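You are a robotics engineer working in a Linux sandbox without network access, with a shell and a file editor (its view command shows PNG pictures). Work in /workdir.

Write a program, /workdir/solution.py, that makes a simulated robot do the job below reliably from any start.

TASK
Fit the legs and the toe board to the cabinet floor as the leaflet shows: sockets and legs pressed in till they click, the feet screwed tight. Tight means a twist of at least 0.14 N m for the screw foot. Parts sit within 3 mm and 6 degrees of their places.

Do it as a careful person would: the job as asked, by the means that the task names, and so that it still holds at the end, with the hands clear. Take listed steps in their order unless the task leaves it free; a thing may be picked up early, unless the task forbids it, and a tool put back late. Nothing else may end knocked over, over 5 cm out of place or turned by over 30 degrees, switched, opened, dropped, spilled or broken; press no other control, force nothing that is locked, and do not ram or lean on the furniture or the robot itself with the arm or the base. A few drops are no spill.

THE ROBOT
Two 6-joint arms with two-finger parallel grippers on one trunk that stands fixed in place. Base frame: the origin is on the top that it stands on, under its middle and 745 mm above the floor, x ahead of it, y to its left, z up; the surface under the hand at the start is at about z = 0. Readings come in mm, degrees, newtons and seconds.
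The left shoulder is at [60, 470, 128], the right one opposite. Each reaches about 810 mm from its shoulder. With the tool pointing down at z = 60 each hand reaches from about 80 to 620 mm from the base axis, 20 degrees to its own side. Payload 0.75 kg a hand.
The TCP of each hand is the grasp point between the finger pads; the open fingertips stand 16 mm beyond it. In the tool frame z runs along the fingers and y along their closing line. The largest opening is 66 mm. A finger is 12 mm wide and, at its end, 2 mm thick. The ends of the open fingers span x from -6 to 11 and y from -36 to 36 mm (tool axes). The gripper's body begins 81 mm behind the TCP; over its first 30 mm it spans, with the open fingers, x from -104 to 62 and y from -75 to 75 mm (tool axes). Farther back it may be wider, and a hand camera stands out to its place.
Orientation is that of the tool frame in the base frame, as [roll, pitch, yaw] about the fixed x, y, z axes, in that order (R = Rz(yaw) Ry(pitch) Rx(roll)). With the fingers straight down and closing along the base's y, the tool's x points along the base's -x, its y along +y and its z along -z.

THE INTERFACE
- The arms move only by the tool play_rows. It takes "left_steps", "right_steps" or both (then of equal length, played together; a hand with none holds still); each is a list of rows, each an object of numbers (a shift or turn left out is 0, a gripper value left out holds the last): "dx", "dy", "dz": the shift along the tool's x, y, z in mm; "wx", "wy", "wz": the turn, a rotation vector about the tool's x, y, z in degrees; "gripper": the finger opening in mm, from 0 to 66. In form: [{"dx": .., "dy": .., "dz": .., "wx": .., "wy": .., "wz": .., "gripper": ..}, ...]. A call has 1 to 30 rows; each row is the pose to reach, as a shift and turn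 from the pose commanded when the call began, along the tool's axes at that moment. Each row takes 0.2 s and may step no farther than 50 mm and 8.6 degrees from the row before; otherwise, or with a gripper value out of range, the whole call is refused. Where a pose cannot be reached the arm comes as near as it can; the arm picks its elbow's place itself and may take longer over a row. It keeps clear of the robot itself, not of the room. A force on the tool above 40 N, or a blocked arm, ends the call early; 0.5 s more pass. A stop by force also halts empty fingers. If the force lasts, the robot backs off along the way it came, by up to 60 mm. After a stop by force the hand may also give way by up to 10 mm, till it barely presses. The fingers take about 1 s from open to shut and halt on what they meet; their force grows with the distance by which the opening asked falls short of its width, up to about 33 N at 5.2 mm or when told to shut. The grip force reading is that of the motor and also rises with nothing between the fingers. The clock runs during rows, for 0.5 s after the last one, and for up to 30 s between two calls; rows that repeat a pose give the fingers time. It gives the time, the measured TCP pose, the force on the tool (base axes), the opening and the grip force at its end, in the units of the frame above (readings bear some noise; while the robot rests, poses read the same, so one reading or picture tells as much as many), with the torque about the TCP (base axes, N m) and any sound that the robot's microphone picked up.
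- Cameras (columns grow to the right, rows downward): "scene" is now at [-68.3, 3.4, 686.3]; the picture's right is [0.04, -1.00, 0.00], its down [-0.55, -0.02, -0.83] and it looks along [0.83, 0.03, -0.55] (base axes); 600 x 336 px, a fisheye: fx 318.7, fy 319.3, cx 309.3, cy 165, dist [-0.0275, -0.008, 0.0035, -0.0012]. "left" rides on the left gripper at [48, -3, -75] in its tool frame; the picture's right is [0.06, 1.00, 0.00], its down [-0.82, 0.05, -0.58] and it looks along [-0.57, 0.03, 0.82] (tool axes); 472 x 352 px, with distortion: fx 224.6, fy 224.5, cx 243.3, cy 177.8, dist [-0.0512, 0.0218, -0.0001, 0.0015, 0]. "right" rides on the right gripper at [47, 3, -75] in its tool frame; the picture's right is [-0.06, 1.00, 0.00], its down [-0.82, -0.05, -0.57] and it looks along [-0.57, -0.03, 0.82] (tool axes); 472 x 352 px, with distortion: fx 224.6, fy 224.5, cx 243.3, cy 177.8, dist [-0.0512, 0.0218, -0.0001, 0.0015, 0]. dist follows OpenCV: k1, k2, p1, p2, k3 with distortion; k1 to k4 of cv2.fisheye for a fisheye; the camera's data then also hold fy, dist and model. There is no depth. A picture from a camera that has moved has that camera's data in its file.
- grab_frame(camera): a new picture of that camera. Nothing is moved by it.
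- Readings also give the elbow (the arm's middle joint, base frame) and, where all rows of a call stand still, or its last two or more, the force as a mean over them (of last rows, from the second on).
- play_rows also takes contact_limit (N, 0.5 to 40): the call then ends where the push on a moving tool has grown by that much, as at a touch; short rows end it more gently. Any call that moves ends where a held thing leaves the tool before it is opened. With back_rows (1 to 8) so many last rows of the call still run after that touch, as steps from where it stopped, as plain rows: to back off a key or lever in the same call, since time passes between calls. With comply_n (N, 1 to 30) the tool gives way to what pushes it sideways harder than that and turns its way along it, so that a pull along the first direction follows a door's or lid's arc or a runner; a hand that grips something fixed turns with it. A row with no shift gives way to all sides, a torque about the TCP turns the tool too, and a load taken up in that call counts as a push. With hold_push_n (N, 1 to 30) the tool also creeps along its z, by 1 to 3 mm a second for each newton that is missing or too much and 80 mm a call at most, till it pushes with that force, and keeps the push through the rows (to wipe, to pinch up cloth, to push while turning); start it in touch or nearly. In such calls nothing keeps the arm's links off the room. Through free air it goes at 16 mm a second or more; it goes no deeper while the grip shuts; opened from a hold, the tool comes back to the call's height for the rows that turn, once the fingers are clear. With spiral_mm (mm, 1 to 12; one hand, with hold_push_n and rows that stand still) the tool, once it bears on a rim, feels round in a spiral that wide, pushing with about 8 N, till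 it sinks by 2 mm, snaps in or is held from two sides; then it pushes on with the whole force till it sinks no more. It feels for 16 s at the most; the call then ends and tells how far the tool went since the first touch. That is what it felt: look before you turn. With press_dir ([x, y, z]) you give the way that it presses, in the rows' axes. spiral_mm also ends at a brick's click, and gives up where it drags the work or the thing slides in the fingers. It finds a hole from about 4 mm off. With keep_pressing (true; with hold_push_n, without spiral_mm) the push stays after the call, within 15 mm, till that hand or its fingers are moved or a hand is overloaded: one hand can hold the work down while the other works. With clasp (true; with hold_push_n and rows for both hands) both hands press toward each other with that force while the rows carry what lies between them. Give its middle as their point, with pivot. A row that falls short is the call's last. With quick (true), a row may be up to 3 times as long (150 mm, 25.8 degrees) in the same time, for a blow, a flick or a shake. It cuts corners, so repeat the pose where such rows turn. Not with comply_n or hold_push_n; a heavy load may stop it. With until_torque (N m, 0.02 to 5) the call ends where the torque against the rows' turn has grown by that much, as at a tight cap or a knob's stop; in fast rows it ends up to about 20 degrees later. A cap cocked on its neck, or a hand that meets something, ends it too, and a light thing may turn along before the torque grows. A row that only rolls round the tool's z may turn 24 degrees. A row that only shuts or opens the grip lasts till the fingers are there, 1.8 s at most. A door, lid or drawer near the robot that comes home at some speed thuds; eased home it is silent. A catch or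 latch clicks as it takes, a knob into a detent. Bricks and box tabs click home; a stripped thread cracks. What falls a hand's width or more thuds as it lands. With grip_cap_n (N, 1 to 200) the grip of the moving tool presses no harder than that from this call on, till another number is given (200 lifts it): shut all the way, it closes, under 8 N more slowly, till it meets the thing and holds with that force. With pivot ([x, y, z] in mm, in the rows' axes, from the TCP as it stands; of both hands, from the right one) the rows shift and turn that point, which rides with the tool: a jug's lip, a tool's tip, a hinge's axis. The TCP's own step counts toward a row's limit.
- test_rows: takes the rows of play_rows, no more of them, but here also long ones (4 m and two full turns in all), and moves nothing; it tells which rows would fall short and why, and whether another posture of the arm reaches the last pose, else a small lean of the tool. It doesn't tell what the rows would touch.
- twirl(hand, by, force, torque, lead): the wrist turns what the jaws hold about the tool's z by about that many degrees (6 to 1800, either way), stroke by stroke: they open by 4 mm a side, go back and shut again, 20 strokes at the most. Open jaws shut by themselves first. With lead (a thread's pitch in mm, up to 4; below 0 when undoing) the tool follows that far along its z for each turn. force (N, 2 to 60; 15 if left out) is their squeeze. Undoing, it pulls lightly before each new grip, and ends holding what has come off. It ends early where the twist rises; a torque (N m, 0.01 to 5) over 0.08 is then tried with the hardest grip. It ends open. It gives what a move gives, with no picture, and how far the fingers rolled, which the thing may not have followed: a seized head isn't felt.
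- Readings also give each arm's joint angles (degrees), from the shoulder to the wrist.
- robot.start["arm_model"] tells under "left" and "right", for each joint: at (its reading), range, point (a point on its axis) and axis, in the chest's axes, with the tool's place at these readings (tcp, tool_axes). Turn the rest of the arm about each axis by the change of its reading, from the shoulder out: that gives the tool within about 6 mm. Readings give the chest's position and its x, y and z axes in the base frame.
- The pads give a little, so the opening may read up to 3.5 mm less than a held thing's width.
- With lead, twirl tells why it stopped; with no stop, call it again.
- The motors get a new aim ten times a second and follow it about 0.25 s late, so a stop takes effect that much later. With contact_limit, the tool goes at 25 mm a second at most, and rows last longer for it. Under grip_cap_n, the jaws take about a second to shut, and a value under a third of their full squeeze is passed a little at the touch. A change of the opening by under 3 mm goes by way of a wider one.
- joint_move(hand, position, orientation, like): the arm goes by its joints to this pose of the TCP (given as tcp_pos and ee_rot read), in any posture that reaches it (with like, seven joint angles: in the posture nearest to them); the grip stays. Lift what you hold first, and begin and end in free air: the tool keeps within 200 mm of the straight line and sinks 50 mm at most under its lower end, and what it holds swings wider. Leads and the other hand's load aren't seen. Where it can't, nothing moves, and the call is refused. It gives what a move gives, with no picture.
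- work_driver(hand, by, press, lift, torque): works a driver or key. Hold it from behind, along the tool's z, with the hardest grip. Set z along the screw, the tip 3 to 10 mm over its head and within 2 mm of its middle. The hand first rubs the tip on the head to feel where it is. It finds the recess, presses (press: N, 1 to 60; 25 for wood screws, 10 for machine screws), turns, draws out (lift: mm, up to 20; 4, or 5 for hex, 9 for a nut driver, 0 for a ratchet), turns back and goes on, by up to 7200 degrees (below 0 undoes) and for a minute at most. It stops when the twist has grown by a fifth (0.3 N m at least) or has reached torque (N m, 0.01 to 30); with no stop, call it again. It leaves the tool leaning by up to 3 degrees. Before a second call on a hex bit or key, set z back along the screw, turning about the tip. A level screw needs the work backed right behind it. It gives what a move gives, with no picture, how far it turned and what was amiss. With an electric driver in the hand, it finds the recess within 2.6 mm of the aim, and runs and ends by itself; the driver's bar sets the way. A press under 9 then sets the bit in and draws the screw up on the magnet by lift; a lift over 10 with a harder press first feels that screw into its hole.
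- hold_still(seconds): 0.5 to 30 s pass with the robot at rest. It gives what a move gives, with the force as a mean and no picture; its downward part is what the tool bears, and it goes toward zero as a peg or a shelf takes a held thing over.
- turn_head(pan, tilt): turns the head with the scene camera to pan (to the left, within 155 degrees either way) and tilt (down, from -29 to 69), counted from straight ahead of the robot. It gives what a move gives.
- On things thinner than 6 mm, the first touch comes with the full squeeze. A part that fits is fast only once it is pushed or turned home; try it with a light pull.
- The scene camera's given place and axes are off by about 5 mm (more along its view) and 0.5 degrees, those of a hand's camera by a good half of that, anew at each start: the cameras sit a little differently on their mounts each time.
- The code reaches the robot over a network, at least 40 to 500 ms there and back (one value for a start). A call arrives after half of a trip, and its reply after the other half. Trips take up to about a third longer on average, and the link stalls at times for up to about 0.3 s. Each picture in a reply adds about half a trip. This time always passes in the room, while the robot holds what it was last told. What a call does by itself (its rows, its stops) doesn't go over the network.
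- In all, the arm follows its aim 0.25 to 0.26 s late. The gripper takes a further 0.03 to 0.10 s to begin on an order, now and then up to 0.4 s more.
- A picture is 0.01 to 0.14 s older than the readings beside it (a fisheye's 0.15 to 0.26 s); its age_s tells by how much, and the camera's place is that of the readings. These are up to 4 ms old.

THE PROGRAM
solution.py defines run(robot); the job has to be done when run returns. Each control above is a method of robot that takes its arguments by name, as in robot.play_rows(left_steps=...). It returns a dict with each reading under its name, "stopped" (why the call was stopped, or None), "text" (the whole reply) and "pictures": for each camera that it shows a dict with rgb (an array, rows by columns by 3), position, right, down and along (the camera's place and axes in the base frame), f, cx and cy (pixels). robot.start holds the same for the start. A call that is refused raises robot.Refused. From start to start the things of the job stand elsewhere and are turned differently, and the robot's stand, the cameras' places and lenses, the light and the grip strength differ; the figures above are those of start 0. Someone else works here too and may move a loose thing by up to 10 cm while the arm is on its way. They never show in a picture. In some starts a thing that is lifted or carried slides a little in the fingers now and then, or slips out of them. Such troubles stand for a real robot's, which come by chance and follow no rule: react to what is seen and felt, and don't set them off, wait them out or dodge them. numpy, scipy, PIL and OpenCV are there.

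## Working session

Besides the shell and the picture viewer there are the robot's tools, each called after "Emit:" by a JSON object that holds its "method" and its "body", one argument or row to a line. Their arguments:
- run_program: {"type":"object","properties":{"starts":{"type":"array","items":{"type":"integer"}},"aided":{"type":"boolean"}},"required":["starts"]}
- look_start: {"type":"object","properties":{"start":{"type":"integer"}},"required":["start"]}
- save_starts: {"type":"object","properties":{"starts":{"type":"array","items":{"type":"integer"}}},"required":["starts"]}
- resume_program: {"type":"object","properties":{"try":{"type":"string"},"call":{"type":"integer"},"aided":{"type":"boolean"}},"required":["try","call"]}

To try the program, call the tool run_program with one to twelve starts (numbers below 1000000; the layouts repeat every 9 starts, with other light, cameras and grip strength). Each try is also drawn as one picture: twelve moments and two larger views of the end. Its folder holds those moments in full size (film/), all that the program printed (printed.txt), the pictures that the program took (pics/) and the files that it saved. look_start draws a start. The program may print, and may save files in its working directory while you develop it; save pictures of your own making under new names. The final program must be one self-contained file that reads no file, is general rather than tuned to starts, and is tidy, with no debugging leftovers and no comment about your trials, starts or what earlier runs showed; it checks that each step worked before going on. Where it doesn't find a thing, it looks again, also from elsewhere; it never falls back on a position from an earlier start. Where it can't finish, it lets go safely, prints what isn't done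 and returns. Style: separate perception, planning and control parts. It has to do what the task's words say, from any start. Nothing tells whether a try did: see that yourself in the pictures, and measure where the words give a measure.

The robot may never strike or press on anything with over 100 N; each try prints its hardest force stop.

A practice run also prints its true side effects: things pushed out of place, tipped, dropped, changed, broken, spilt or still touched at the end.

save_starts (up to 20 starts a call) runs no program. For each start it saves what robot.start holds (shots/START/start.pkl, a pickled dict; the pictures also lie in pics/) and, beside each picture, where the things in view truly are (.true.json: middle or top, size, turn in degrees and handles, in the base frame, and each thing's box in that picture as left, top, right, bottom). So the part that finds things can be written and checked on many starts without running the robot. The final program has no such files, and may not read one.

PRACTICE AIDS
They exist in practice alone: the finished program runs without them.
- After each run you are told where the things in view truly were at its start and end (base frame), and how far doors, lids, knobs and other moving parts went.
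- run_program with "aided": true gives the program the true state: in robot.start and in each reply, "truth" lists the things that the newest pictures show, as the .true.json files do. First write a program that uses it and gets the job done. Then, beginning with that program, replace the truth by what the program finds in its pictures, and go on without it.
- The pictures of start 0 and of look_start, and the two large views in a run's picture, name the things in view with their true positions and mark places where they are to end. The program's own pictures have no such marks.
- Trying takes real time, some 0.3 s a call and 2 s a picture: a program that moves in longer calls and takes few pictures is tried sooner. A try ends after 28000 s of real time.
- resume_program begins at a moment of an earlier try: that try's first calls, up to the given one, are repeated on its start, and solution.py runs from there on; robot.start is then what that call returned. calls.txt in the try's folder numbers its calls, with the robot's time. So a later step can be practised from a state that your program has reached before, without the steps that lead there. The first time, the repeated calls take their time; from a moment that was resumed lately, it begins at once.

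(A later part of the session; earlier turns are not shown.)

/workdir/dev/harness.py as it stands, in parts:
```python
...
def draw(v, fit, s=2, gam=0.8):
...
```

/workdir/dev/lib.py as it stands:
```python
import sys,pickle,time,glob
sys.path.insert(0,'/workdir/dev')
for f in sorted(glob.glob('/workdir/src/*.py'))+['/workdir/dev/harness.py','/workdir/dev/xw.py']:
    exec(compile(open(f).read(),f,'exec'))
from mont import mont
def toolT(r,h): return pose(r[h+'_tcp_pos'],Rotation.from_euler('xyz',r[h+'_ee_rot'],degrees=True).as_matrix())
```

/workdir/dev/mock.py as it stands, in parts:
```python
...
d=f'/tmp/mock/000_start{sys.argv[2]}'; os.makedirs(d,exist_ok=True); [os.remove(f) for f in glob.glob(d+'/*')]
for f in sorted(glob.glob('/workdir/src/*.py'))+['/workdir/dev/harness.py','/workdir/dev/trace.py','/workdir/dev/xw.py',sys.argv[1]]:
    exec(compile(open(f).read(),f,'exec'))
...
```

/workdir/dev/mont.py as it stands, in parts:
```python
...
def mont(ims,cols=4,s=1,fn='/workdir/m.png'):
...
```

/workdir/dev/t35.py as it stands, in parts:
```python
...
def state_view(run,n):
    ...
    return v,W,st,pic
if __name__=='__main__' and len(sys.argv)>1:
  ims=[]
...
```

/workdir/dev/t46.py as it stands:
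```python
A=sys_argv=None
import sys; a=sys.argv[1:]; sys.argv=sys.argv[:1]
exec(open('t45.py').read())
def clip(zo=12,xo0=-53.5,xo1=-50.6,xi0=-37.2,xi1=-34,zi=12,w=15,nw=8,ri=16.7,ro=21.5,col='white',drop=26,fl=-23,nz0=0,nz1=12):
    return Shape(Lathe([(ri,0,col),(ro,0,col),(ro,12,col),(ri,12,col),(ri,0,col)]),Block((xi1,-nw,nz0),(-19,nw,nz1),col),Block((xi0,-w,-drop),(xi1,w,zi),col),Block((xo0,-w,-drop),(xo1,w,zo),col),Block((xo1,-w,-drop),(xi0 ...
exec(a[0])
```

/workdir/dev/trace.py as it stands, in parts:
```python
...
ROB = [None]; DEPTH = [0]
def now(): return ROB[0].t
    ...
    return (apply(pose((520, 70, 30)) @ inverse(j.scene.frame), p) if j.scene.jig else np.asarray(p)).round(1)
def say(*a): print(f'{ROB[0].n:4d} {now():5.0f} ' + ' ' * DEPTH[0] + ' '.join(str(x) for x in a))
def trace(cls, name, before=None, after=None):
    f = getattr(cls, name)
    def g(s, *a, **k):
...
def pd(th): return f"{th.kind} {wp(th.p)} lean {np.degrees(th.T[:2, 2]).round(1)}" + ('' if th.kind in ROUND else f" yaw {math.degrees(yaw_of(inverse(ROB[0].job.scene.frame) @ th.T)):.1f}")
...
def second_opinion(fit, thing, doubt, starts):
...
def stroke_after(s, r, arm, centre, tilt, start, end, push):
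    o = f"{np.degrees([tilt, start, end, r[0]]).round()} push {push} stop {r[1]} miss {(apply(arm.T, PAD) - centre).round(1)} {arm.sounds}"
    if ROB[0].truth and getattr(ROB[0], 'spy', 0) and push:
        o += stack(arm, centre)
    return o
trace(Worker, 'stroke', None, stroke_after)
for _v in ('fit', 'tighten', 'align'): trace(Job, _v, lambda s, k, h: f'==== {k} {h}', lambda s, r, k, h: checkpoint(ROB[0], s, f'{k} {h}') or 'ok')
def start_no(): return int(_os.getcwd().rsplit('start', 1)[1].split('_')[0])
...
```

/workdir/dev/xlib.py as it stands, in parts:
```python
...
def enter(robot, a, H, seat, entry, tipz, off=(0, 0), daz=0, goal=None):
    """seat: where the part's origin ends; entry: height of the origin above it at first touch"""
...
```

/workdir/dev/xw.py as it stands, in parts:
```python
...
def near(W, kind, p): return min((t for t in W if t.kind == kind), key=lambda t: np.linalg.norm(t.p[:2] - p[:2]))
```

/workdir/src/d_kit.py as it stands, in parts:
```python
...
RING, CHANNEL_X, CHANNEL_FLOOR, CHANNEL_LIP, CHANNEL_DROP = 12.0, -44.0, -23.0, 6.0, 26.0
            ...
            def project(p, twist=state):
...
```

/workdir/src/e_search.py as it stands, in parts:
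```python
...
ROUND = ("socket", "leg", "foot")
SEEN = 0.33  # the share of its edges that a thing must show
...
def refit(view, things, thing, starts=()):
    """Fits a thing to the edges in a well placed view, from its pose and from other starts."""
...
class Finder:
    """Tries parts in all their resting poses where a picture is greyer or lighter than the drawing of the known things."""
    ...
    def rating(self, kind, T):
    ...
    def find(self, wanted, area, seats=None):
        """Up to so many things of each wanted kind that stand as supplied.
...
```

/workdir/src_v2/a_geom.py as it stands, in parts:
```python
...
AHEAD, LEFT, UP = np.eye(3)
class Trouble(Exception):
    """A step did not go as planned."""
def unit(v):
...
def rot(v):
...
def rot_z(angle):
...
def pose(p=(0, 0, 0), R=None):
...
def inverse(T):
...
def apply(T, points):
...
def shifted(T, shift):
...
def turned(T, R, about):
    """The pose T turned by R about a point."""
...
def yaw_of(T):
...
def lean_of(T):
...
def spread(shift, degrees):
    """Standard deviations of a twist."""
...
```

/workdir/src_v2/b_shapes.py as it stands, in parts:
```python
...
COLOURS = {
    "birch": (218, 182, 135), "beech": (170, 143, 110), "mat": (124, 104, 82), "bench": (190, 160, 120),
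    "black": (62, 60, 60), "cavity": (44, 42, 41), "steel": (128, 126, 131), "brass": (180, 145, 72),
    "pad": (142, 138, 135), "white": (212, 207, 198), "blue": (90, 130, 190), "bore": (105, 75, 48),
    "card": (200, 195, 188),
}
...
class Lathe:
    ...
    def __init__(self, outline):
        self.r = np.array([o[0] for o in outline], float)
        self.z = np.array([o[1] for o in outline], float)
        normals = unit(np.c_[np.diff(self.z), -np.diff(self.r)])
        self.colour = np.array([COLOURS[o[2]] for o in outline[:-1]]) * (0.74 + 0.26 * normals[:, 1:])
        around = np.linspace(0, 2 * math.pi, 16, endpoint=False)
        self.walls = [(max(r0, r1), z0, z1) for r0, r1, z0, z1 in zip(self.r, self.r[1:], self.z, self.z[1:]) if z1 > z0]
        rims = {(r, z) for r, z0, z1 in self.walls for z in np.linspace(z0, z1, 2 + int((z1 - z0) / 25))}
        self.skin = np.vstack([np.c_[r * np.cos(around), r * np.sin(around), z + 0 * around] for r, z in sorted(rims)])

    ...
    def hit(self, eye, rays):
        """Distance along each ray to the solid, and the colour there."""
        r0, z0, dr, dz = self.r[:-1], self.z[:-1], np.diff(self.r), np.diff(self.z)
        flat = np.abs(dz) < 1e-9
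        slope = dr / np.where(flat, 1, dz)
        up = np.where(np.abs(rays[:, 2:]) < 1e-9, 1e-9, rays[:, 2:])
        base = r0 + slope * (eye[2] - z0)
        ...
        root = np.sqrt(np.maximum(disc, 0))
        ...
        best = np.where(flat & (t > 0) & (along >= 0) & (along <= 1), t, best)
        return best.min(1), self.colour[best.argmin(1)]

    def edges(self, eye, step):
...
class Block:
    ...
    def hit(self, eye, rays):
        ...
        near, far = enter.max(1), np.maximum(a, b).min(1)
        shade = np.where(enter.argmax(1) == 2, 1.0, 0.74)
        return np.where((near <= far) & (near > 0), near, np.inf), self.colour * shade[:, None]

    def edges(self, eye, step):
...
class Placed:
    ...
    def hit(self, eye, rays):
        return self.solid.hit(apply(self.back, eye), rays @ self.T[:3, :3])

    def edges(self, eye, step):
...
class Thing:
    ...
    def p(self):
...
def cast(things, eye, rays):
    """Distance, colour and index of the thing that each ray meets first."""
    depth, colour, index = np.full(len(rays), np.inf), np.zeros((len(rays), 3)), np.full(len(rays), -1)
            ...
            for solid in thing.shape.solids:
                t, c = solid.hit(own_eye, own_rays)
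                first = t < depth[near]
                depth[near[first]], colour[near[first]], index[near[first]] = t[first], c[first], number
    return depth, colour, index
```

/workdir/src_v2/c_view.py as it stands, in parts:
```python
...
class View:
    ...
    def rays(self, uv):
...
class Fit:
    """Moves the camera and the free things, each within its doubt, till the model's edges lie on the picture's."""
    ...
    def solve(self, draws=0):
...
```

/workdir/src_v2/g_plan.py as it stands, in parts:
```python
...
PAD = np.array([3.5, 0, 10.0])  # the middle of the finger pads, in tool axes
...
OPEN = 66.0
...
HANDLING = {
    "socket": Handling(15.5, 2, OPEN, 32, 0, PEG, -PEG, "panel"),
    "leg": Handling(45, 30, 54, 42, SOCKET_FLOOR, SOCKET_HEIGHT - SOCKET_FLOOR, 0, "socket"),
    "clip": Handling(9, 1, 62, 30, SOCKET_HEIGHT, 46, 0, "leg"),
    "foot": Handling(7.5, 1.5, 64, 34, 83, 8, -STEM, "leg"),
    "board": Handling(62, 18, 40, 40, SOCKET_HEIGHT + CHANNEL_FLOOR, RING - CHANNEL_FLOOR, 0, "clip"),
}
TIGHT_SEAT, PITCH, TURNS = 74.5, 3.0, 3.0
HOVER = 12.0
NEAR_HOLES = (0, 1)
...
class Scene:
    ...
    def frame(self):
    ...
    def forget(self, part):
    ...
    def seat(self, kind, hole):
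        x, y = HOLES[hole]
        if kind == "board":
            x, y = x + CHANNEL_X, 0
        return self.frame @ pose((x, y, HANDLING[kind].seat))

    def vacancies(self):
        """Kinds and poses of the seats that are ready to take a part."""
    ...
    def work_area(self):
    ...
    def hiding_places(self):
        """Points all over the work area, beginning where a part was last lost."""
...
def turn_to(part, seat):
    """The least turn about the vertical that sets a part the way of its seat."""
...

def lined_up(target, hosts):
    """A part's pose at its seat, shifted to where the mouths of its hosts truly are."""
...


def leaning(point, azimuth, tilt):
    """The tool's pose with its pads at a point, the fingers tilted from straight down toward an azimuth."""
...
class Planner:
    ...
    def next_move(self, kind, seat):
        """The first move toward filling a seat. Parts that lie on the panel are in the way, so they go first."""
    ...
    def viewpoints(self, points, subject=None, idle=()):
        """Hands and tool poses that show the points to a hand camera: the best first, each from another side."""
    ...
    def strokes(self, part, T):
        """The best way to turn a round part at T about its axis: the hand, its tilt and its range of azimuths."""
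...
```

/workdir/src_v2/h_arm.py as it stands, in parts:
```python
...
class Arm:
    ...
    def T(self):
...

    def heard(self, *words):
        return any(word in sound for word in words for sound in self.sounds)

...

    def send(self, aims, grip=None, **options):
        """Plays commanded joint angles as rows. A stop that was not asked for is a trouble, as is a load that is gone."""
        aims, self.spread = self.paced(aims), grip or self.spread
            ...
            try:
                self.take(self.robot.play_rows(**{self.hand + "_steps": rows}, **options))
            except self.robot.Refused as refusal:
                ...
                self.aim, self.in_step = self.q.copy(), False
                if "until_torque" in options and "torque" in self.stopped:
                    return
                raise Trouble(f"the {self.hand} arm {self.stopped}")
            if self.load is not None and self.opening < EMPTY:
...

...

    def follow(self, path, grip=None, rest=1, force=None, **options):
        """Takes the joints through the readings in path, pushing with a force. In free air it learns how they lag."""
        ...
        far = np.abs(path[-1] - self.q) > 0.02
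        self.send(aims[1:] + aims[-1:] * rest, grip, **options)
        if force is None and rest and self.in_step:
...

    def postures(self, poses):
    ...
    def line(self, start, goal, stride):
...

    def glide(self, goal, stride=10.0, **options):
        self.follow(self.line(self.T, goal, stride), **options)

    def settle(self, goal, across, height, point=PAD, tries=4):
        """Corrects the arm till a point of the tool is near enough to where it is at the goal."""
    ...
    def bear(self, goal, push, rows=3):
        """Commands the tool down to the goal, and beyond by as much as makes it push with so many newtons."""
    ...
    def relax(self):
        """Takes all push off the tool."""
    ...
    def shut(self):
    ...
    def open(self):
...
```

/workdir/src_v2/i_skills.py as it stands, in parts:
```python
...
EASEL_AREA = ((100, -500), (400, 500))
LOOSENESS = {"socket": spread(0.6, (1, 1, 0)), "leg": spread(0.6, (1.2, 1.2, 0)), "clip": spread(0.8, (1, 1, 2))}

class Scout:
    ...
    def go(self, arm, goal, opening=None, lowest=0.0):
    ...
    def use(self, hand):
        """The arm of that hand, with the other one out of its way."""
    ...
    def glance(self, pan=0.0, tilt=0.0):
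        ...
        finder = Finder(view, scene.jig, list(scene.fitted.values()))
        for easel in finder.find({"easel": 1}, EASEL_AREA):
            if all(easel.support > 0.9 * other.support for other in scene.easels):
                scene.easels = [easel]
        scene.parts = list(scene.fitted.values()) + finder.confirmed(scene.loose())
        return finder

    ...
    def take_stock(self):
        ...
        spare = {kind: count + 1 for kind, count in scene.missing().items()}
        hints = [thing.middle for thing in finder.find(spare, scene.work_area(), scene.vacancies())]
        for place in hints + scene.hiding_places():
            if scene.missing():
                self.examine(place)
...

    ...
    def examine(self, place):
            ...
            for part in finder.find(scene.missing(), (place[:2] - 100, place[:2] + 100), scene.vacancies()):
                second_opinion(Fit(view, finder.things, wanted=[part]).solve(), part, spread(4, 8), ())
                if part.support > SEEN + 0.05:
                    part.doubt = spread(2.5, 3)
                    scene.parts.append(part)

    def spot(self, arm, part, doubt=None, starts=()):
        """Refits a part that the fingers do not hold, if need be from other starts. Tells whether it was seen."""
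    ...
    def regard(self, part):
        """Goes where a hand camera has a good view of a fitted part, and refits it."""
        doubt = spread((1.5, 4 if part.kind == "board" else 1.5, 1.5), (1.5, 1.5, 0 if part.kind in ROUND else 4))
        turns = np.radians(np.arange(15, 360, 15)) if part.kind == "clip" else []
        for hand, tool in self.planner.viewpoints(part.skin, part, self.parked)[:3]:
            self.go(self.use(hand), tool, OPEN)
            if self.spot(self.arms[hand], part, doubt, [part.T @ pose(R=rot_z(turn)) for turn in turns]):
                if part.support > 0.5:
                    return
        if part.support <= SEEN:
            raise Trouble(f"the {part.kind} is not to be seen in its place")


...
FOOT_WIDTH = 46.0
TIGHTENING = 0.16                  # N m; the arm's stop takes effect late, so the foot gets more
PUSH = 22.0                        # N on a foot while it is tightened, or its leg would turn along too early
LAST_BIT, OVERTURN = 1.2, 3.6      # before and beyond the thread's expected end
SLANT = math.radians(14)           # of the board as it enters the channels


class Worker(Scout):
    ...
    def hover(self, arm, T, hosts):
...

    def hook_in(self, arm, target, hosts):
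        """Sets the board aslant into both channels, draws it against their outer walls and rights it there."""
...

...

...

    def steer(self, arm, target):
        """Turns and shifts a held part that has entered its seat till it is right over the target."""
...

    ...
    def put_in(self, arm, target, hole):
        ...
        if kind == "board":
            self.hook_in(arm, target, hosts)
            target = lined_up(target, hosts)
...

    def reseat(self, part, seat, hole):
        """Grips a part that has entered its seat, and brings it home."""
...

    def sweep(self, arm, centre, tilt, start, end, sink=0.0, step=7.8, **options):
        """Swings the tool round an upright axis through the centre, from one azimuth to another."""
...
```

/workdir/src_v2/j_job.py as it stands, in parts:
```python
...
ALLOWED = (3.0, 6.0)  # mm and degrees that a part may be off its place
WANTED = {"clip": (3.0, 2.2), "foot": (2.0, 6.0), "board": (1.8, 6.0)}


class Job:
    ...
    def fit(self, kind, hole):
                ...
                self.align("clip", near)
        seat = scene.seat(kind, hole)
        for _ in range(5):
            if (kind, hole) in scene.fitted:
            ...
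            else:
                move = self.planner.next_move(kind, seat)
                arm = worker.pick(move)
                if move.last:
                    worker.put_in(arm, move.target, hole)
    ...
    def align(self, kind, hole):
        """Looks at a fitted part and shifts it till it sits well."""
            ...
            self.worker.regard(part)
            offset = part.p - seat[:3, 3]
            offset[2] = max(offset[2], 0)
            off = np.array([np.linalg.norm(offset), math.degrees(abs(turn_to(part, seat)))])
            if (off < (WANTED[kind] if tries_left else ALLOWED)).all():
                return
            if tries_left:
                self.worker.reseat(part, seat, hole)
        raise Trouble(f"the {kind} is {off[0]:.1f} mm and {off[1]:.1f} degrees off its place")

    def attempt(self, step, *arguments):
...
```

```bash
cd /workdir; grep -nE "DROPPED|now |examine|find>|second" runs/016_start156/printed.txt | cut -c1-220 | sed -n 1,30p; cat dev/t39.py 2>/dev/null | head -30
```

```text
22:  35    60     second opinion socket [472.8 -33.9  54.3] lean [1.3 4.7] 0.75 est-true [-0.1 -0.3  0.8] true [473.0, -33.0, 61.0] y120.0 t0
51:  76   131   DROPPED clip [474.3 -34.5 114.6] []
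52:  77   131      now [([324.0, -34.0, 22.0], 75.0, 175), ([439.0, -235.0, 31.0], 90.0, 0)]
58:  85   144 find> ['clip [395.6  97.6  39.2] lean [ 4.6 23.8] yaw 79.4 z0.91 sup 0.32', 'clip [313.  -30.7  12. ] lean [ 0. -0.] yaw 166.3 z-1.00 sup 0.00']
59:  85   144 examine [392.4  80.4  39.6]
61:  87   158  find> ['clip [310.3 -27.4  21.5] lean [16.3 54.9] yaw 163.7 z0.00 sup 0.22']
62:  87   158    second opinion clip [309.  -32.1  22.5] lean [18.3 52. ] yaw 162.1 0.35 est-true [-2.1 -9.4 -2.7] true [324.0, -34.0, 22.0] y75.0 t175
63:  87   158 examine> missing {'clip': 1} last leg [559.2 280.7  12. ] lean [ 0. -0.] 0.54 est-true [ 0.2  0.7 -0.2] true [559.0, 280.0, 46.0] y90.0 t0
64:  87   158 examine [328.6 -34.5  19. ]
66:  89   162  find> ['clip [310.3 -33.5  12. ] lean [ 0. -0.] yaw 164.5 z-1.00 sup 0.22']
67:  89   162 examine> missing {'clip': 1} last leg [559.2 280.7  12. ] lean [ 0. -0.] 0.54 est-true [ 0.2  0.7 -0.2] true [559.0, 280.0, 46.0] y90.0 t0
68:  89   162 examine [458.4 -34.5  30. ]
70:  91   166  find> ['clip [355.2 -39.6  33.5] lean [-57.3  -2.3] yaw -87.5 z0.00 sup 0.19']
71:  91   166    second opinion clip [357.3 -42.4  35.6] lean [-56.2  10.6] yaw -100.5 0.36 est-true [43.1  6.  14. ] true [324.0, -34.0, 22.0] y75.0 t175
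72:  91   166 examine> missing {'clip': 1} last leg [559.2 280.7  12. ] lean [ 0. -0.] 0.54 est-true [ 0.2  0.7 -0.2] true [559.0, 280.0, 46.0] y90.0 t0
73:  91   166 examine [477.8  28.9  30. ]
75:  93   170  find> []
76:  93   170 examine> missing {'clip': 1} last leg [559.2 280.7  12. ] lean [ 0. -0.] 0.54 est-true [ 0.2  0.7 -0.2] true [559.0, 280.0, 46.0] y90.0 t0
77:  93   170 examine [ 478.4 -121.1   30. ]
79:  95   173  find> []
80:  95   173 examine> missing {'clip': 1} last leg [559.2 280.7  12. ] lean [ 0. -0.] 0.54 est-true [ 0.2  0.7 -0.2] true [559.0, 280.0, 46.0] y90.0 t0
81:  95   173 examine [327.8  28.3  30. ]
83:  97   178  find> ['clip [308.9 -32.6  12. ] lean [ 0. -0.] yaw 164.5 z-1.00 sup 0.25']
84:  97   178 examine> missing {'clip': 1} last leg [559.2 280.7  12. ] lean [ 0. -0.] 0.54 est-true [ 0.2  0.7 -0.2] true [559.0, 280.0, 46.0] y90.0 t0
85:  97   178 examine [ 328.4 -121.7   30. ]
87:  99   182  find> ['clip [ 381.9 -225.    33.5] lean [-11.9  56. ] yaw -167.7 z0.00 sup 0.23']
88:  99   182 examine> missing {'clip': 1} last leg [559.2 280.7  12. ] lean [ 0. -0.] 0.54 est-true [ 0.2  0.7 -0.2] true [559.0, 280.0, 46.0] y90.0 t0
89:  99   182 examine [627.8  29.6  30. ]
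91: 101   187  find> []
92: 101   187 examine> missing {'clip': 1} last leg [559.2 280.7  12. ] lean [ 0. -0.] 0.54 est-true [ 0.2  0.7 -0.2] true [559.0, 280.0, 46.0] y90.0 t0
```

```bash
cd /workdir/dev; export OMP_NUM_THREADS=1 OPENBLAS_NUM_THREADS=1; cat > t47.py <<'E'
exec(open('t35.py').read().split("if __name__")[0])
ims=[]
for n,place in ((87,(392,80)),(89,(328,-34)),(91,(458,-34)),(97,(328,28)),(99,(328,-121))):
    v,W,st,pic=state_view('016_start156',n); B=pose((520,70,30))@inverse(W[0].T); p=apply(inverse(B),(*place,30))
    F=Finder(v,W[:8],W[8:]); t0=time.process_time()
    for part in F.find({'clip':1},(p[:2]-100,p[:2]+100),[]):
        o=[f'{part.support:.2f} m{F.rating("clip",part.T)}']
        T0=part.T; mid=part.middle
        for ang in (0.12,):
            part.T=T0; part.doubt=spread(4,8); part.support=0
            starts=[shifted(turned(T0,rot(ang*rot_z(a)@AHEAD),mid),3*UP) for a in np.arange(0,6.2,1.57)]
            refit(v,W,part,starts)
            o.append(f'{part.support:.2f} {apply(B,part.middle)} tilt {math.degrees(lean_of(part.T)):.0f} yaw {math.degrees(yaw_of(B@part.T)):.0f} m{np.round(F.rating("clip",part.T),2)}')
        print(n,o,time.process_time()-t0)
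        f=Fit(v,W+[part],wanted=[part]).solve(); uv=v.project(part.middle); im=draw(v,f,4); u,w=(int((v.width-uv[0])*4),int((v.height-uv[1])*4)); im=np.pad(im,((400,400),(400,400),(0,0)))
        ims.append((f'{n}',im[w+400-330:w+400+330,u+400-330:u+400+330]))
mont(ims,3,0.8)
E
python3 t47.py
```

```text
87 ['0.20 m(np.float64(-372.65059663439985), np.float64(-0.1725139670803579))', '0.30 [323.5  -38.92  21.5 ] tilt 90 yaw 164 m[-372.65   -0.17]'] 1.653332001
89 ['0.25 m(np.float64(-15.18944182817185), np.float64(-0.007086699162748433))', '0.29 [325.66 -37.6   19.  ] tilt 180 yaw 164 m[-15.19  -0.01]'] 2.1101801390000006
91 ['0.19 m(np.float64(-120.80614138657316), np.float64(-0.053838923316625396))', '0.38 [366.99 -28.45  35.93] tilt 93 yaw -101 m[-406.26   -0.19]'] 0.8071846630000001
97 ['0.23 m(np.float64(-2.5676416156148227), np.float64(-0.0012568594849548791))', '0.30 [324.04 -36.78  19.  ] tilt 180 yaw 165 m[-2.57 -0.  ]'] 2.1593797640000005
99 ['0.21 m(np.float64(-361.47326030156603), np.float64(-0.20558859982480399))', '0.30 [ 359.42 -231.94   21.5 ] tilt 90 yaw 117 m[-361.47   -0.21]'] 1.0660432650000002
```

View /workdir/m.png

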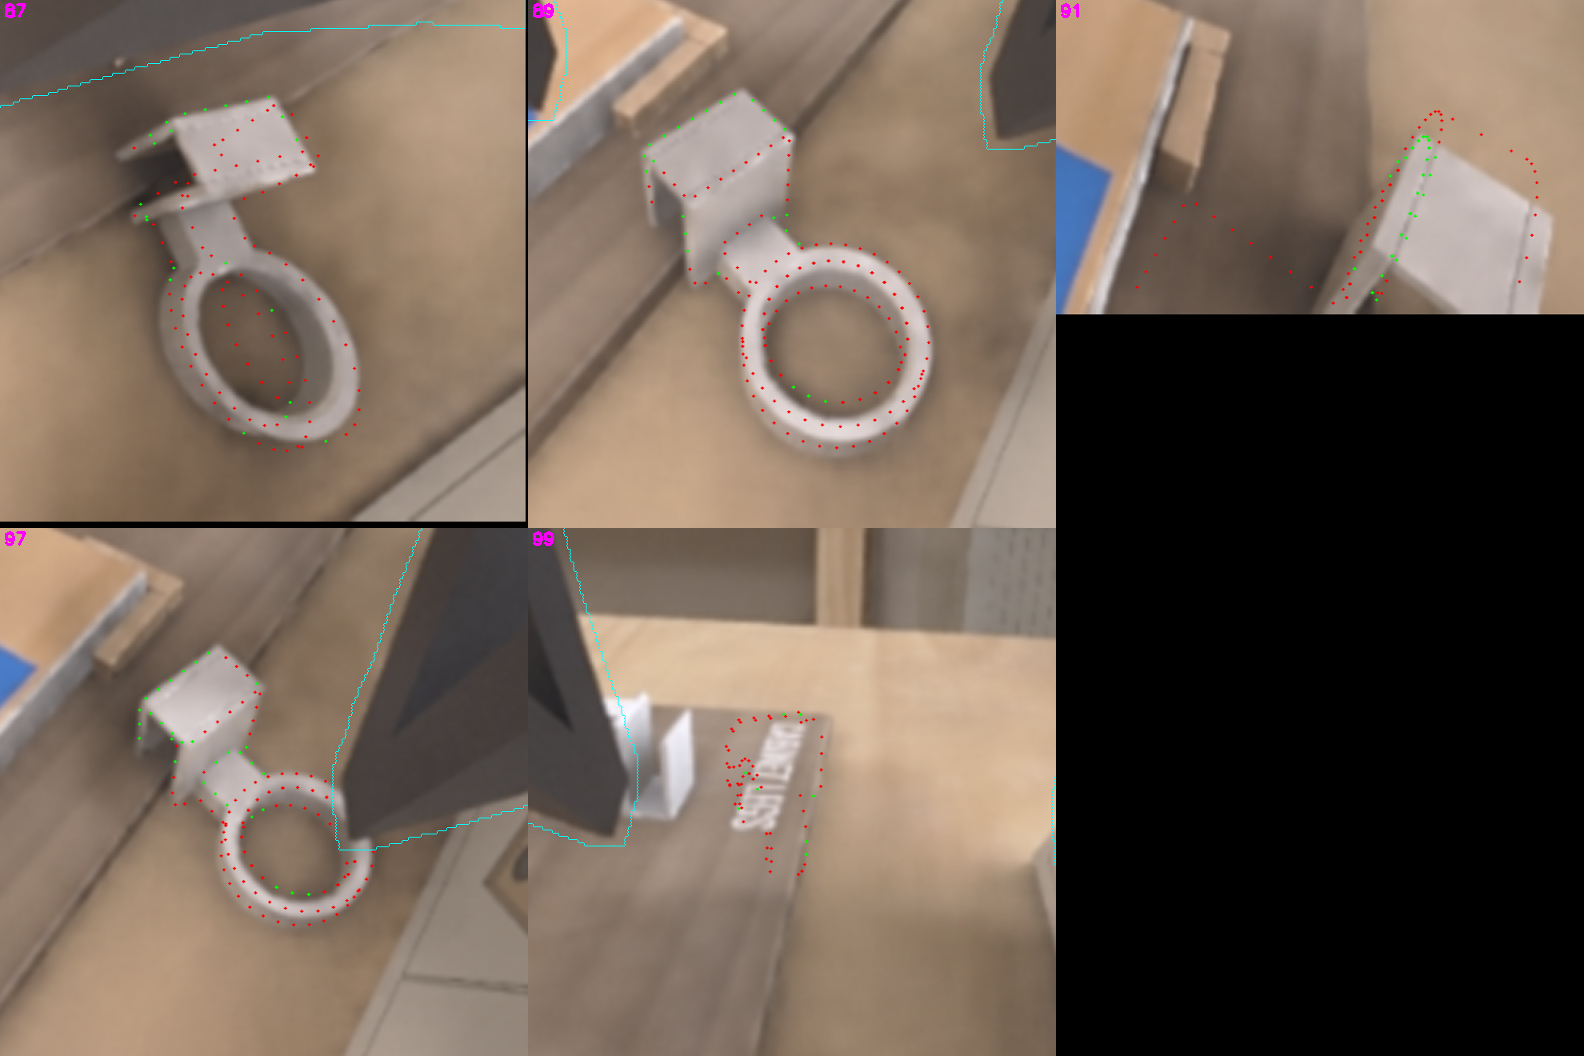

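```bash
cd /workdir; cat > dev/ed.py <<'E'
def sub(f,a,b,n=1):
    f='/workdir/src/'+f if '/' not in f else f
    s=open(f).read(); assert s.count(a)>=1,(f,a); assert n is None or s.count(a)==n,(f,a,s.count(a)); open(f,'w').write(s.replace(a,b))
E
python3 - <<'E'
import sys; sys.path.insert(0,'/workdir/dev')
from ed import sub
f='b_shapes.py'
sub(f,'''        normals = unit(np.c_[np.diff(self.z), -np.diff(self.r)])
        self.colour = np.array([COLOURS[o[2]] for o in outline[:-1]]) * (0.74 + 0.26 * normals[:, 1:])
''','''        self.normals = unit(np.c_[np.diff(self.z), -np.diff(self.r)])
        self.colour = np.array([COLOURS[o[2]] for o in outline[:-1]], float)
''')
sub(f,'"""Distance along each ray to the solid, and the colour there."""','"""Distance along each ray to the solid, and the colour and the normal there."""')
sub(f,'''        return best.min(1), self.colour[best.argmin(1)]
''','''        depth, face = best.min(1), best.argmin(1)
        outward = unit(eye[:2] + np.minimum(depth, 1e9)[:, None] * rays[:, :2])
        return depth, self.colour[face], np.c_[outward * self.normals[face, :1], self.normals[face, 1]]
''')
sub(f,'''        shade = np.where(enter.argmax(1) == 2, 1.0, 0.74)
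        return np.where((near <= far) & (near > 0), near, np.inf), self.colour * shade[:, None]
''','''        normals = -np.sign(rays) * np.eye(3)[enter.argmax(1)]
        return np.where((near <= far) & (near > 0), near, np.inf), np.broadcast_to(self.colour, rays.shape), normals
''')
sub(f,'''        return self.solid.hit(apply(self.back, eye), rays @ self.T[:3, :3])
''','''        depth, colour, normals = self.solid.hit(apply(self.back, eye), rays @ self.T[:3, :3])
        return depth, colour, normals @ self.back[:3, :3]
''')
sub(f,'''    """Distance, colour and index of the thing that each ray meets first."""''','''    """Distance, colour under light from above, and index of the thing that each ray meets first."""''')
sub(f,'''                t, c = solid.hit(own_eye, own_rays)
                first = t < depth[near]
                depth[near[first]], colour[near[first]], index[near[first]] = t[first], c[first], number
''','''                t, paint, normals = solid.hit(own_eye, own_rays)
                first = t < depth[near]
                depth[near[first]], index[near[first]] = t[first], number
                colour[near[first]] = paint[first] * (0.74 + 0.26 * normals[first] @ thing.T[2, :3, None])
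''')
E
cd dev; export OMP_NUM_THREADS=1 OPENBLAS_NUM_THREADS=1; python3 t47.py | sed 's/np.float64//g'; python3 t46.py "ev('now',SHAPES['clip'])"; python3 t42.py 016_start{123,151,188,205} | sed 's/\.0\b//g' | cut -c1-190
```

```text
87 ['0.53 m((-124.90191796287459), (-0.061139436020203775))', '0.60 [323.62 -34.59  21.41] tilt 175 yaw 164 m[-86.57  -0.05]'] 1.8740584089999999
89 ['0.57 m((-84.56050196638762), (-0.040398914032005906))', '0.69 [323.38 -34.31  22.08] tilt 178 yaw 164 m[-37.53  -0.02]'] 2.31163025
91 ['0.31 m((-100.79166080440575), (-0.045256932264629915))', '0.33 [361.24 -24.25  33.5 ] tilt 90 yaw -88 m[-100.79   -0.05]'] 0.8787963739999993
97 ['0.64 m((-107.4852457826748), (-0.05261398235373006))', '0.71 [323.24 -33.97  22.32] tilt 176 yaw 165 m[-29.69  -0.02]'] 2.395710566999999
99 ['0.24 m((-135.62708650587874), (-0.05472639852240229))', '0.25 [ 393.56 -225.11   33.5 ] tilt 90 yaw -17 m[-135.63   -0.05]'] 1.7680981990000006
now fitted 23 [  0.24  -0.17   0.41  -0.08   0.66 127.61] | held 13 [  0.96  -0.02  -0.23  -0.39   0.54 239.85] | loose 17 [  0.42  -0.59  -0.68   2.97   0.54 166.59] | post 10 [  0.79  -0.13   0.16   0.03   0.85 173.2 ]
016_start123 7 187 [(129, 180, 185, -2, 0.84), (120, 181, 225, -2, 0.67)]
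016_start123 10 187 [(127, 179, 185, -2, 0.83), (51, 123, 248, 25, 0.11)]
016_start123 172 187 [(130, 181, 186, -2, 0.83), (50, 123, 251, 26, 0.11)]
016_start151 7 137 [(144, 172, 136, 1, 0.78), (119, 171, 218, 1, 0.79)]
016_start151 10 137 [(129, 172, 136, 1, 0.8), (55, 112, 231, 20, 0.26), (38, 118, 125, 34, 0.11)]
016_start151 60 137 [(130, 172, 136, 1, 0.82), (54, 111, 231, 20, 0.24)]
016_start151 154 137 [(133, 172, 135, 1, 0.82), (57, 111, 228, 20, 0.25)]
016_start188 7 172 [(182, 170, 171, 0, 0.72), (100, 147, 261, 7, 0.33)]
016_start188 10 172 [(155, 170, 170, 0, 0.71), (100, 147, 260, 6, 0.42)]
016_start188 70 172 [(167, 163, 150, 2, 0.68)]
016_start188 181 172 [(167, 163, 151, 2, 0.68), (138, 160, 233, 2, 0.63)]
016_start188 238 172 [(168, 163, 151, 2, 0.67), (167, 163, 151, 2, 0.67)]
016_start205 7 137 [(151, 173, 136, 1, 0.79), (150, 173, 136, 1, 0.78), (48, 88, 109, -32, 0.16)]
016_start205 10 137 [(132, 172, 136, 1, 0.79), (91, 171, 218, 1, 0.74), (38, 105, 93, -25, 0.17)]
```

```bash
cd /workdir; grep -hE "find>|examine>|second opinion" runs/016_start{127,137,151,167}/printed.txt | grep -v "find> \[\]" | grep -A2 "find>" | cut -c1-210 | head -60
```

```text
  45    81 find> ['socket [562.2 -10.7  43. ] lean [26.3 11.3] z0.87 sup 0.59']
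  47    92  find> ['socket [579.9   9.5  42.9] lean [15.9 23.8] z0.87 sup 0.78']
  47    92 examine> missing {} last socket [579.9   9.5  42.9] lean [15.9 23.8] 0.77 est-true [-0.  -0.3  0.4] true [582.0, 13.0, 49.0] y119.0 t29
  50   104     second opinion socket [585.3  27.1  51.4] lean [20.5 19.5] 0.42 est-true [-9.  -5.4  8.9] true [597.0, 35.0, 49.0] y119.0 t29
--
  86   155 find> ['leg [587.2 121.3  30. ] lean [ 0. -0.] z1.00 sup 0.61', 'leg [387.7  48.1  46. ] lean [ 2.3 57.3] z0.00 sup 0.31']
  88   163  find> ['leg [586.2 121.6  29.9] lean [-0. -0.] z1.00 sup 0.68']
  88   163 examine> missing {} last leg [586.2 121.6  29.9] lean [-0. -0.] 0.69 est-true [-0.8 -0.4 -0.3] true [587.0, 122.0, 64.0] y27.0 t0
  96   177     second opinion leg [604.5 -39.5  74.8] lean [-6.8  6.1] 0.71 est-true [-2.6  2.   1.1] true [603.0, -38.0, 107.0] y46.0 t2
--
 198   369 find> ['leg [485.  254.8  12. ] lean [0. 0.] z1.00 sup 0.47', 'leg [402.3  16.2  28. ] lean [ 3.1 57.2] z0.00 sup 0.23']
 200   377  find> ['leg [484.  254.8  11.9] lean [-0. -0.] z1.00 sup 0.65']
 200   377 examine> missing {} last leg [484.  254.8  11.9] lean [-0. -0.] 0.66 est-true [ 0.  -0.2 -0.4] true [484.0, 255.0, 46.0] y96.0 t0
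  60   132 find> ['socket [560.2 187.3  56.2] lean [-39.8  39.4] z-0.21 sup 0.55']
  62   141  find> ['socket [552.5 203.3  43. ] lean [-15.9  23.9] z0.87 sup 0.73']
  62   141 examine> missing {} last socket [552.5 203.3  43. ] lean [-15.9  23.9] 0.71 est-true [-0.5  0.5  0.5] true [551.0, 206.0, 49.0] y102.0 t29
  73   162     second opinion socket [602.3 172.9  49.6] lean [13.8  7.4] 0.68 est-true [-0.9 -0.1 -5.2] true [605.0, 174.0, 62.0] y2.0 t2
--
 154   325 find> ['leg [457.2 242.4  28. ] lean [-40.7  40.3] z-0.00 sup 0.49', 'leg [224.4  19.7  16. ] lean [19.3 53.9] z0.00 sup 0.15']
 156   335  find> ['leg [457.8 245.8  28. ] lean [-42.  39.] z0.00 sup 0.43']
 156   335 examine> missing {} last leg [457.8 245.8  28. ] lean [-42.  39.] 0.43 est-true [1.2 0.9 0. ] true [432.0, 268.0, 28.0] y-134.0 t90
  99   178 find> ['foot [577.6 305.6  31.5] lean [46.9  0.7] z0.57 sup 0.32']
 101   189  find> ['foot [584.6 307.4  31.5] lean [46.   9.4] z0.57 sup 0.54']
 101   189 examine> missing {} last foot [584.6 307.4  31.5] lean [46.   9.4] 0.54 est-true [0.7 0.1 0.2] true [582.0, 307.0, 30.0] y25.0 t55
 173   324 find> ['foot [503.2  17.9  49. ] lean [-0.  0.] z1.00 sup 0.79']
 175   335  find> ['foot [502.7  18.3  49. ] lean [-0. -0.] z1.00 sup 0.88']
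 175   335 examine> missing {} last foot [502.7  18.3  49. ] lean [-0. -0.] 0.88 est-true [ 0.7  0.3 -0.4] true [502.0, 18.0, 47.0] y34.0 t0
```

```bash
cd /workdir; python3 - <<'E'
import sys; sys.path.insert(0,'/workdir/dev')
from ed import sub
f='g_plan.py'
sub(f,'''RING - CHANNEL_FLOOR, 0, "clip"),''','''CHANNEL_LIP - CHANNEL_FLOOR, 0, "clip"),''')
f='h_arm.py'
sub(f,'''    def send(self, aims, grip=None, **options):
        """Plays commanded joint angles as rows. A stop that was not asked for is a trouble, as is a load that is gone."""''',
'''    def send(self, aims, grip=None):
        """Plays commanded joint angles as rows. A stop is a trouble, as is a load that is gone."""''')
sub(f,'''{self.hand + "_steps": rows}, **options))''','''{self.hand + "_steps": rows}))''')
sub(f,'''                if "until_torque" in options and "torque" in self.stopped:
                    return
''','')
sub(f,"def follow(self, path, grip=None, rest=1, force=None, **options):","def follow(self, path, grip=None, rest=1, force=None):")
sub(f,"aims[-1:] * rest, grip, **options)","aims[-1:] * rest, grip)")
sub(f,'''    def glide(self, goal, stride=10.0, **options):
        self.follow(self.line(self.T, goal, stride), **options)''','''    def glide(self, goal, stride=10.0, rest=1):
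        self.follow(self.line(self.T, goal, stride), rest=rest)''')
sub(f,'''    def heard(self, *words):''','''    def twist(self):
        """The torque about the upright through the pads, in N m; the joints' friction is in it."""
        return (self.moment - np.cross(self.T[:3, :3] @ PAD, self.force) / 1000)[2]

    def heard(self, *words):''')
f='i_skills.py'
sub(f,'''        for easel in finder.find({"easel": 1}, EASEL_AREA):
            if all(easel.support > 0.9 * other.support for other in scene.easels):
                scene.easels = [easel]
''','''        scene.easels = finder.find({"easel": 1}, EASEL_AREA, [(easel.kind, easel.T) for easel in scene.easels]) or scene.easels
''')
sub(f,'''        hints = [thing.middle for thing in finder.find(spare, scene.work_area(), scene.vacancies())]
        for place in hints + scene.hiding_places():
''','''        hints = finder.find(spare, scene.work_area(), scene.vacancies())
        scene.parts += [hint for hint in hints if hint.kind == "board" and hint.support > 0.6][:1]
        for place in [hint.middle for hint in hints if hint not in scene.parts] + scene.hiding_places():
''')
sub(f,'''                second_opinion(Fit(view, finder.things, wanted=[part]).solve(), part, spread(4, 8), ())
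                if part.support > SEEN + 0.05:
''','''                propped = [shifted(turned(part.T, rot(0.12 * axis), part.middle), 3 * UP) for axis in (AHEAD, LEFT, -AHEAD, -LEFT)]
                second_opinion(Fit(view, finder.things, wanted=[part]).solve(), part, spread(4, 8), propped)
                if part.support > 0.42:
''')
sub(f,'''        doubt = spread((1.5, 4 if part.kind == "board" else 1.5, 1.5), (1.5, 1.5, 0 if part.kind in ROUND else 4))
        turns = np.radians(np.arange(15, 360, 15)) if part.kind == "clip" else []
        for hand, tool in self.planner.viewpoints(part.skin, part, self.parked)[:3]:
            self.go(self.use(hand), tool, OPEN)
            if self.spot(self.arms[hand], part, doubt, [part.T @ pose(R=rot_z(turn)) for turn in turns]):
                if part.support > 0.5:
                    return
        if part.support <= SEEN:
            raise Trouble(f"the {part.kind} is not to be seen in its place")
''','''        before, sightings = part.T, []
        dragged = [before @ pose(R=rot_z(-turn)) for turn in np.arange(0.25, 6.1, 0.25) if part.kind == "clip"]
        for hand, tool in self.planner.viewpoints(part.skin, part, self.parked)[:3]:
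            self.go(self.use(hand), tool, OPEN)
            part.T = before
            self.spot(self.arms[hand], part, LOOSENESS[part.kind] * 2, dragged)
            sightings.append((part.support - 0.1 * abs(turn_to(part, before)), part.T))
            if sightings[-1][0] > 0.5:
                break
        support, part.T = max(sightings, key=lambda sighting: sighting[0], default=(0, before))
        if support <= SEEN:
            part.T = before
            raise Trouble(f"the {part.kind} is not to be seen in its place")
''')
sub(f,'''LOOSENESS = {"socket": spread(0.6, (1, 1, 0)), "leg": spread(0.6, (1.2, 1.2, 0)), "clip": spread(0.8, (1, 1, 2))}''',
'''LOOSENESS = {"socket": spread(0.6, (1, 1, 0)), "leg": spread(0.6, (1.2, 1.2, 0)), "clip": spread(0.8, (1, 1, 2)),
             "foot": spread(0.8, (0.8, 0.8, 0)), "board": spread((0.8, 2, 0.4), (0.1, 0.5, 0.5))}''')
sub(f,'''TIGHTENING = 0.16                  # N m; the arm's stop takes effect late, so the foot gets more
PUSH = 22.0                        # N on a foot while it is tightened, or its leg would turn along too early
LAST_BIT, OVERTURN = 1.2, 3.6      # before and beyond the thread's expected end
SLANT = math.radians(14)           # of the board as it enters the channels
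''','''SPINNING, TIGHTENING = 4.0, 22.0   # N down on a foot; with the harder push its leg turns along only at about 0.25 N m
SHORT_STROKE = math.radians(60)    # under the harder push, along which the pads creep
OVERTURN = np.radians([135, 255])  # the least and the most by which a foot is turned beyond its thread's expected end
FELT = 0.06                        # N m; the joints' friction hides the rest of a tight foot's twist
''')
s=open('/workdir/src/i_skills.py').read()
a=s.index('    def hook_in('); b=s.index('    def steer(')
s=s[:a]+'''    def slide_in(self, arm, target, hosts):
        """Sets the board on the channels' low outer walls and slides it to the high inner ones, where it drops in."""
        part, entry = arm.load, HANDLING["board"].entry

        def at(across, height):
            return shifted(lined_up(target, hosts), self.scene.frame[:3, :3] @ [across, 0, entry + height]) @ inverse(arm.hold)

        for inward in (4, 5.5, 3, 7):
            self.hover(arm, at(-4, 6 + HOVER) @ arm.hold, hosts)
            arm.glide(at(-4, 6), 5)
            arm.settle(at(-4, 6), 1.5, 3.0, arm.hold[:3, 3])
            arm.bear(at(-4, -1), 1)
            corners = [at(-4, -3), at(inward, -4), at(inward - 1, -11), at(0, -16)]
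            arm.follow([q for a, b in zip(corners, corners[1:]) for q in arm.line(a, b, 2)], force=np.zeros(3))
            if part.p[2] - target[2, 3] < entry - 5:
                return
            arm.glide(at(-2, 6 + HOVER), 5)
        raise Trouble("the board does not go in")

'''+s[b:]
s=s.replace('self.hook_in(','self.slide_in(')
a=s.index('    def sweep(')
s=s[:a]+'''    def sweep(self, arm, centre, tilt, start, end, sink=0.0, force=None):
        """Swings the tool round an upright axis through the centre, from one azimuth to another."""
        shares = np.linspace(0, 1, 2 + int(abs(end - start) / math.radians(7.8)))[1:]
        poses = [leaning(centre - sink * share * UP, start + (end - start) * share, tilt) for share in shares]
        arm.follow(arm.postures(poses), force=force)

    def stroke(self, arm, centre, tilt, start, end, push):
        """Grips the foot at the centre, turns it and opens again. Gives the twist at the end of the turn."""
        arm.settle(leaning(centre, start, tilt), 2.0, 2.5, tries=3)
        arm.shut()
        if abs(arm.opening - FOOT_WIDTH) > 5:
            raise Trouble(f"the fingers shut to {arm.opening:.0f} mm on the foot")
        if push == TIGHTENING:
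            arm.bear(leaning(centre, start, tilt), push)
        self.sweep(arm, centre, tilt, start, end, PITCH * (start - end) / (2 * math.pi), -push * UP)
        twist = arm.twist()
        if push == TIGHTENING:
            arm.relax()
        arm.open()
        return twist

    def screw(self, foot, seat):
        """Spins a foot down in long strokes, then tightens it in short ones till its twist is felt twice running."""
        hand, tilt, start, end = self.planner.strokes(foot, seat)
        arm, handling = self.use(hand), HANDLING["foot"]
        down = shifted(seat, (TIGHT_SEAT - handling.seat) * UP)
        heights = [shifted(down, turns * PITCH * UP) for turns in range(4)]

        def centre():
            return apply(down, (PITCH * max(left, 0) / (2 * math.pi) + handling.pinch) * UP)

        self.go(arm, leaning(apply(seat, (handling.pinch + 22) * UP), end + 0.35, tilt), handling.opening)
        if not self.spot(arm, foot, spread(2, (1.5, 1.5, 0)), heights):
            self.scene.forget(foot)
            raise Trouble("the foot is not to be seen on its leg")
        turns = max(foot.p[2] - down[2, 3], 0) / PITCH
        left, last_bit = (2 * math.pi * TURNS, 0.7) if turns > TURNS - 0.5 else (2 * math.pi * turns, 2.0)
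        arm.glide(leaning(centre(), end + 0.35, tilt), 6)
        self.sweep(arm, centre(), tilt, end + 0.35, end)
        slack, felt = [arm.twist()], []
        while left > -OVERTURN[int(felt[-2:] != [True, True])]:
            spinning = left > last_bit + 0.2
            span = min(start - end, left - last_bit if spinning else SHORT_STROKE)
            self.sweep(arm, centre(), tilt, end, end + span)
            twist = self.stroke(arm, centre(), tilt, end + span, end, SPINNING if spinning else TIGHTENING)
            if spinning:
                slack.append(twist)
            else:
                felt.append(bool(twist > np.median(slack) + FELT))
            left -= span
        arm.glide(shifted(arm.T, 25 * UP), rest=2)
        foot.T = down
        if not self.spot(arm, foot, spread(2, (1.5, 1.5, 0)), heights) or foot.p[2] > down[2, 3] + 1.8:
            raise Trouble("the foot is not seen to be down on its leg")
        if not any(felt[-3:]):
            raise Trouble("the foot is not felt to be tight")
'''
open('/workdir/src/i_skills.py','w').write(s)
f='j_job.py'
sub(f,'''WANTED = {"clip": (3.0, 2.2), "foot": (2.0, 6.0), "board": (1.8, 6.0)}
''','''# How far off a part is left without a nudge: mm across the panel, along it and up, and degrees.
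WANTED = {"clip": (2.2, 2.2, 2.2, 2.2), "foot": (1.6, 1.6, 2.2, 6.0), "board": (2.8, 1.4, 2.0, 6.0)}
''')
sub(f,'''        if kind == "board":
            for near in NEAR_HOLES:
                self.align("clip", near)
        seat = scene.seat(kind, hole)
''','''        seat = scene.seat(kind, hole)
''')
sub(f,'''            else:
                move = self.planner.next_move(kind, seat)
''','''            else:
                for near in NEAR_HOLES if kind == "board" else ():
                    self.align("clip", near)
                move = self.planner.next_move(kind, seat)
''')
sub(f,'''            offset = part.p - seat[:3, 3]
            offset[2] = max(offset[2], 0)
            off = np.array([np.linalg.norm(offset), math.degrees(abs(turn_to(part, seat)))])
            if (off < (WANTED[kind] if tries_left else ALLOWED)).all():
                return
            if tries_left:
                self.worker.reseat(part, seat, hole)
        raise Trouble(f"the {kind} is {off[0]:.1f} mm and {off[1]:.1f} degrees off its place")
''','''            off = misplacement(part, seat)
            if (off < WANTED[kind]).all():
                return
            if tries_left:
                self.worker.reseat(part, seat, hole)
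        if np.linalg.norm(off[:3]) > ALLOWED[0] or off[3] > ALLOWED[1]:
            raise Trouble(f"the {kind} is {np.linalg.norm(off[:3]):.1f} mm and {off[3]:.1f} degrees off its place")
''')
f='g_plan.py'
sub(f,'''def lined_up(''','''def misplacement(part, seat):
    """How far a part is off its seat: mm across the panel, along it and up, and degrees about the vertical."""
    point = part.shape.middle * UP
    x, y, z = apply(inverse(seat), apply(part.T, point)) - point
    return np.array([abs(x), abs(y), max(z, 0), math.degrees(abs(turn_to(part, seat)))])


def lined_up(''')
# trace: to a file
f='/workdir/dev/trace.py'
sub(f,"""def say(*a): print(f'{ROB[0].n:4d} {now():5.0f} ' + ' ' * DEPTH[0] + ' '.join(str(x) for x in a))""",
"""def say(*a):
    with open('trace.txt', 'a') as f: f.write(f'{ROB[0].n:4d} {now():5.0f} ' + ' ' * DEPTH[0] + ' '.join(str(x) for x in a) + '\\n')""")
sub(f,"""o = f"{np.degrees([tilt, start, end, r[0]]).round()} push {push} stop {r[1]} miss""","""o = f"{np.degrees([tilt, start, end, start - end]).round()} push {push} twist {r:.2f} miss""")
sub(f,"getattr(ROB[0], 'spy', 0) and push:","getattr(ROB[0], 'spy', 0) and push > 5:")
sub(f,"trace(Worker, 'stroke', None, stroke_after)","trace(Worker, 'stroke', None, stroke_after)\ntrace(Worker, 'slide_in', None, lambda s, r, arm, *a: pd(arm.load))")
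E
grep -n "until_torque" -r src dev/mock.py
```

```text
dev/mock.py:41:    def play_rows(s,until_torque=None,**k):
dev/mock.py:53:                    if until_torque and th.down>=8.5 and n>3: a.aim=a.q.copy(); return s.reply('the torque grew')
```

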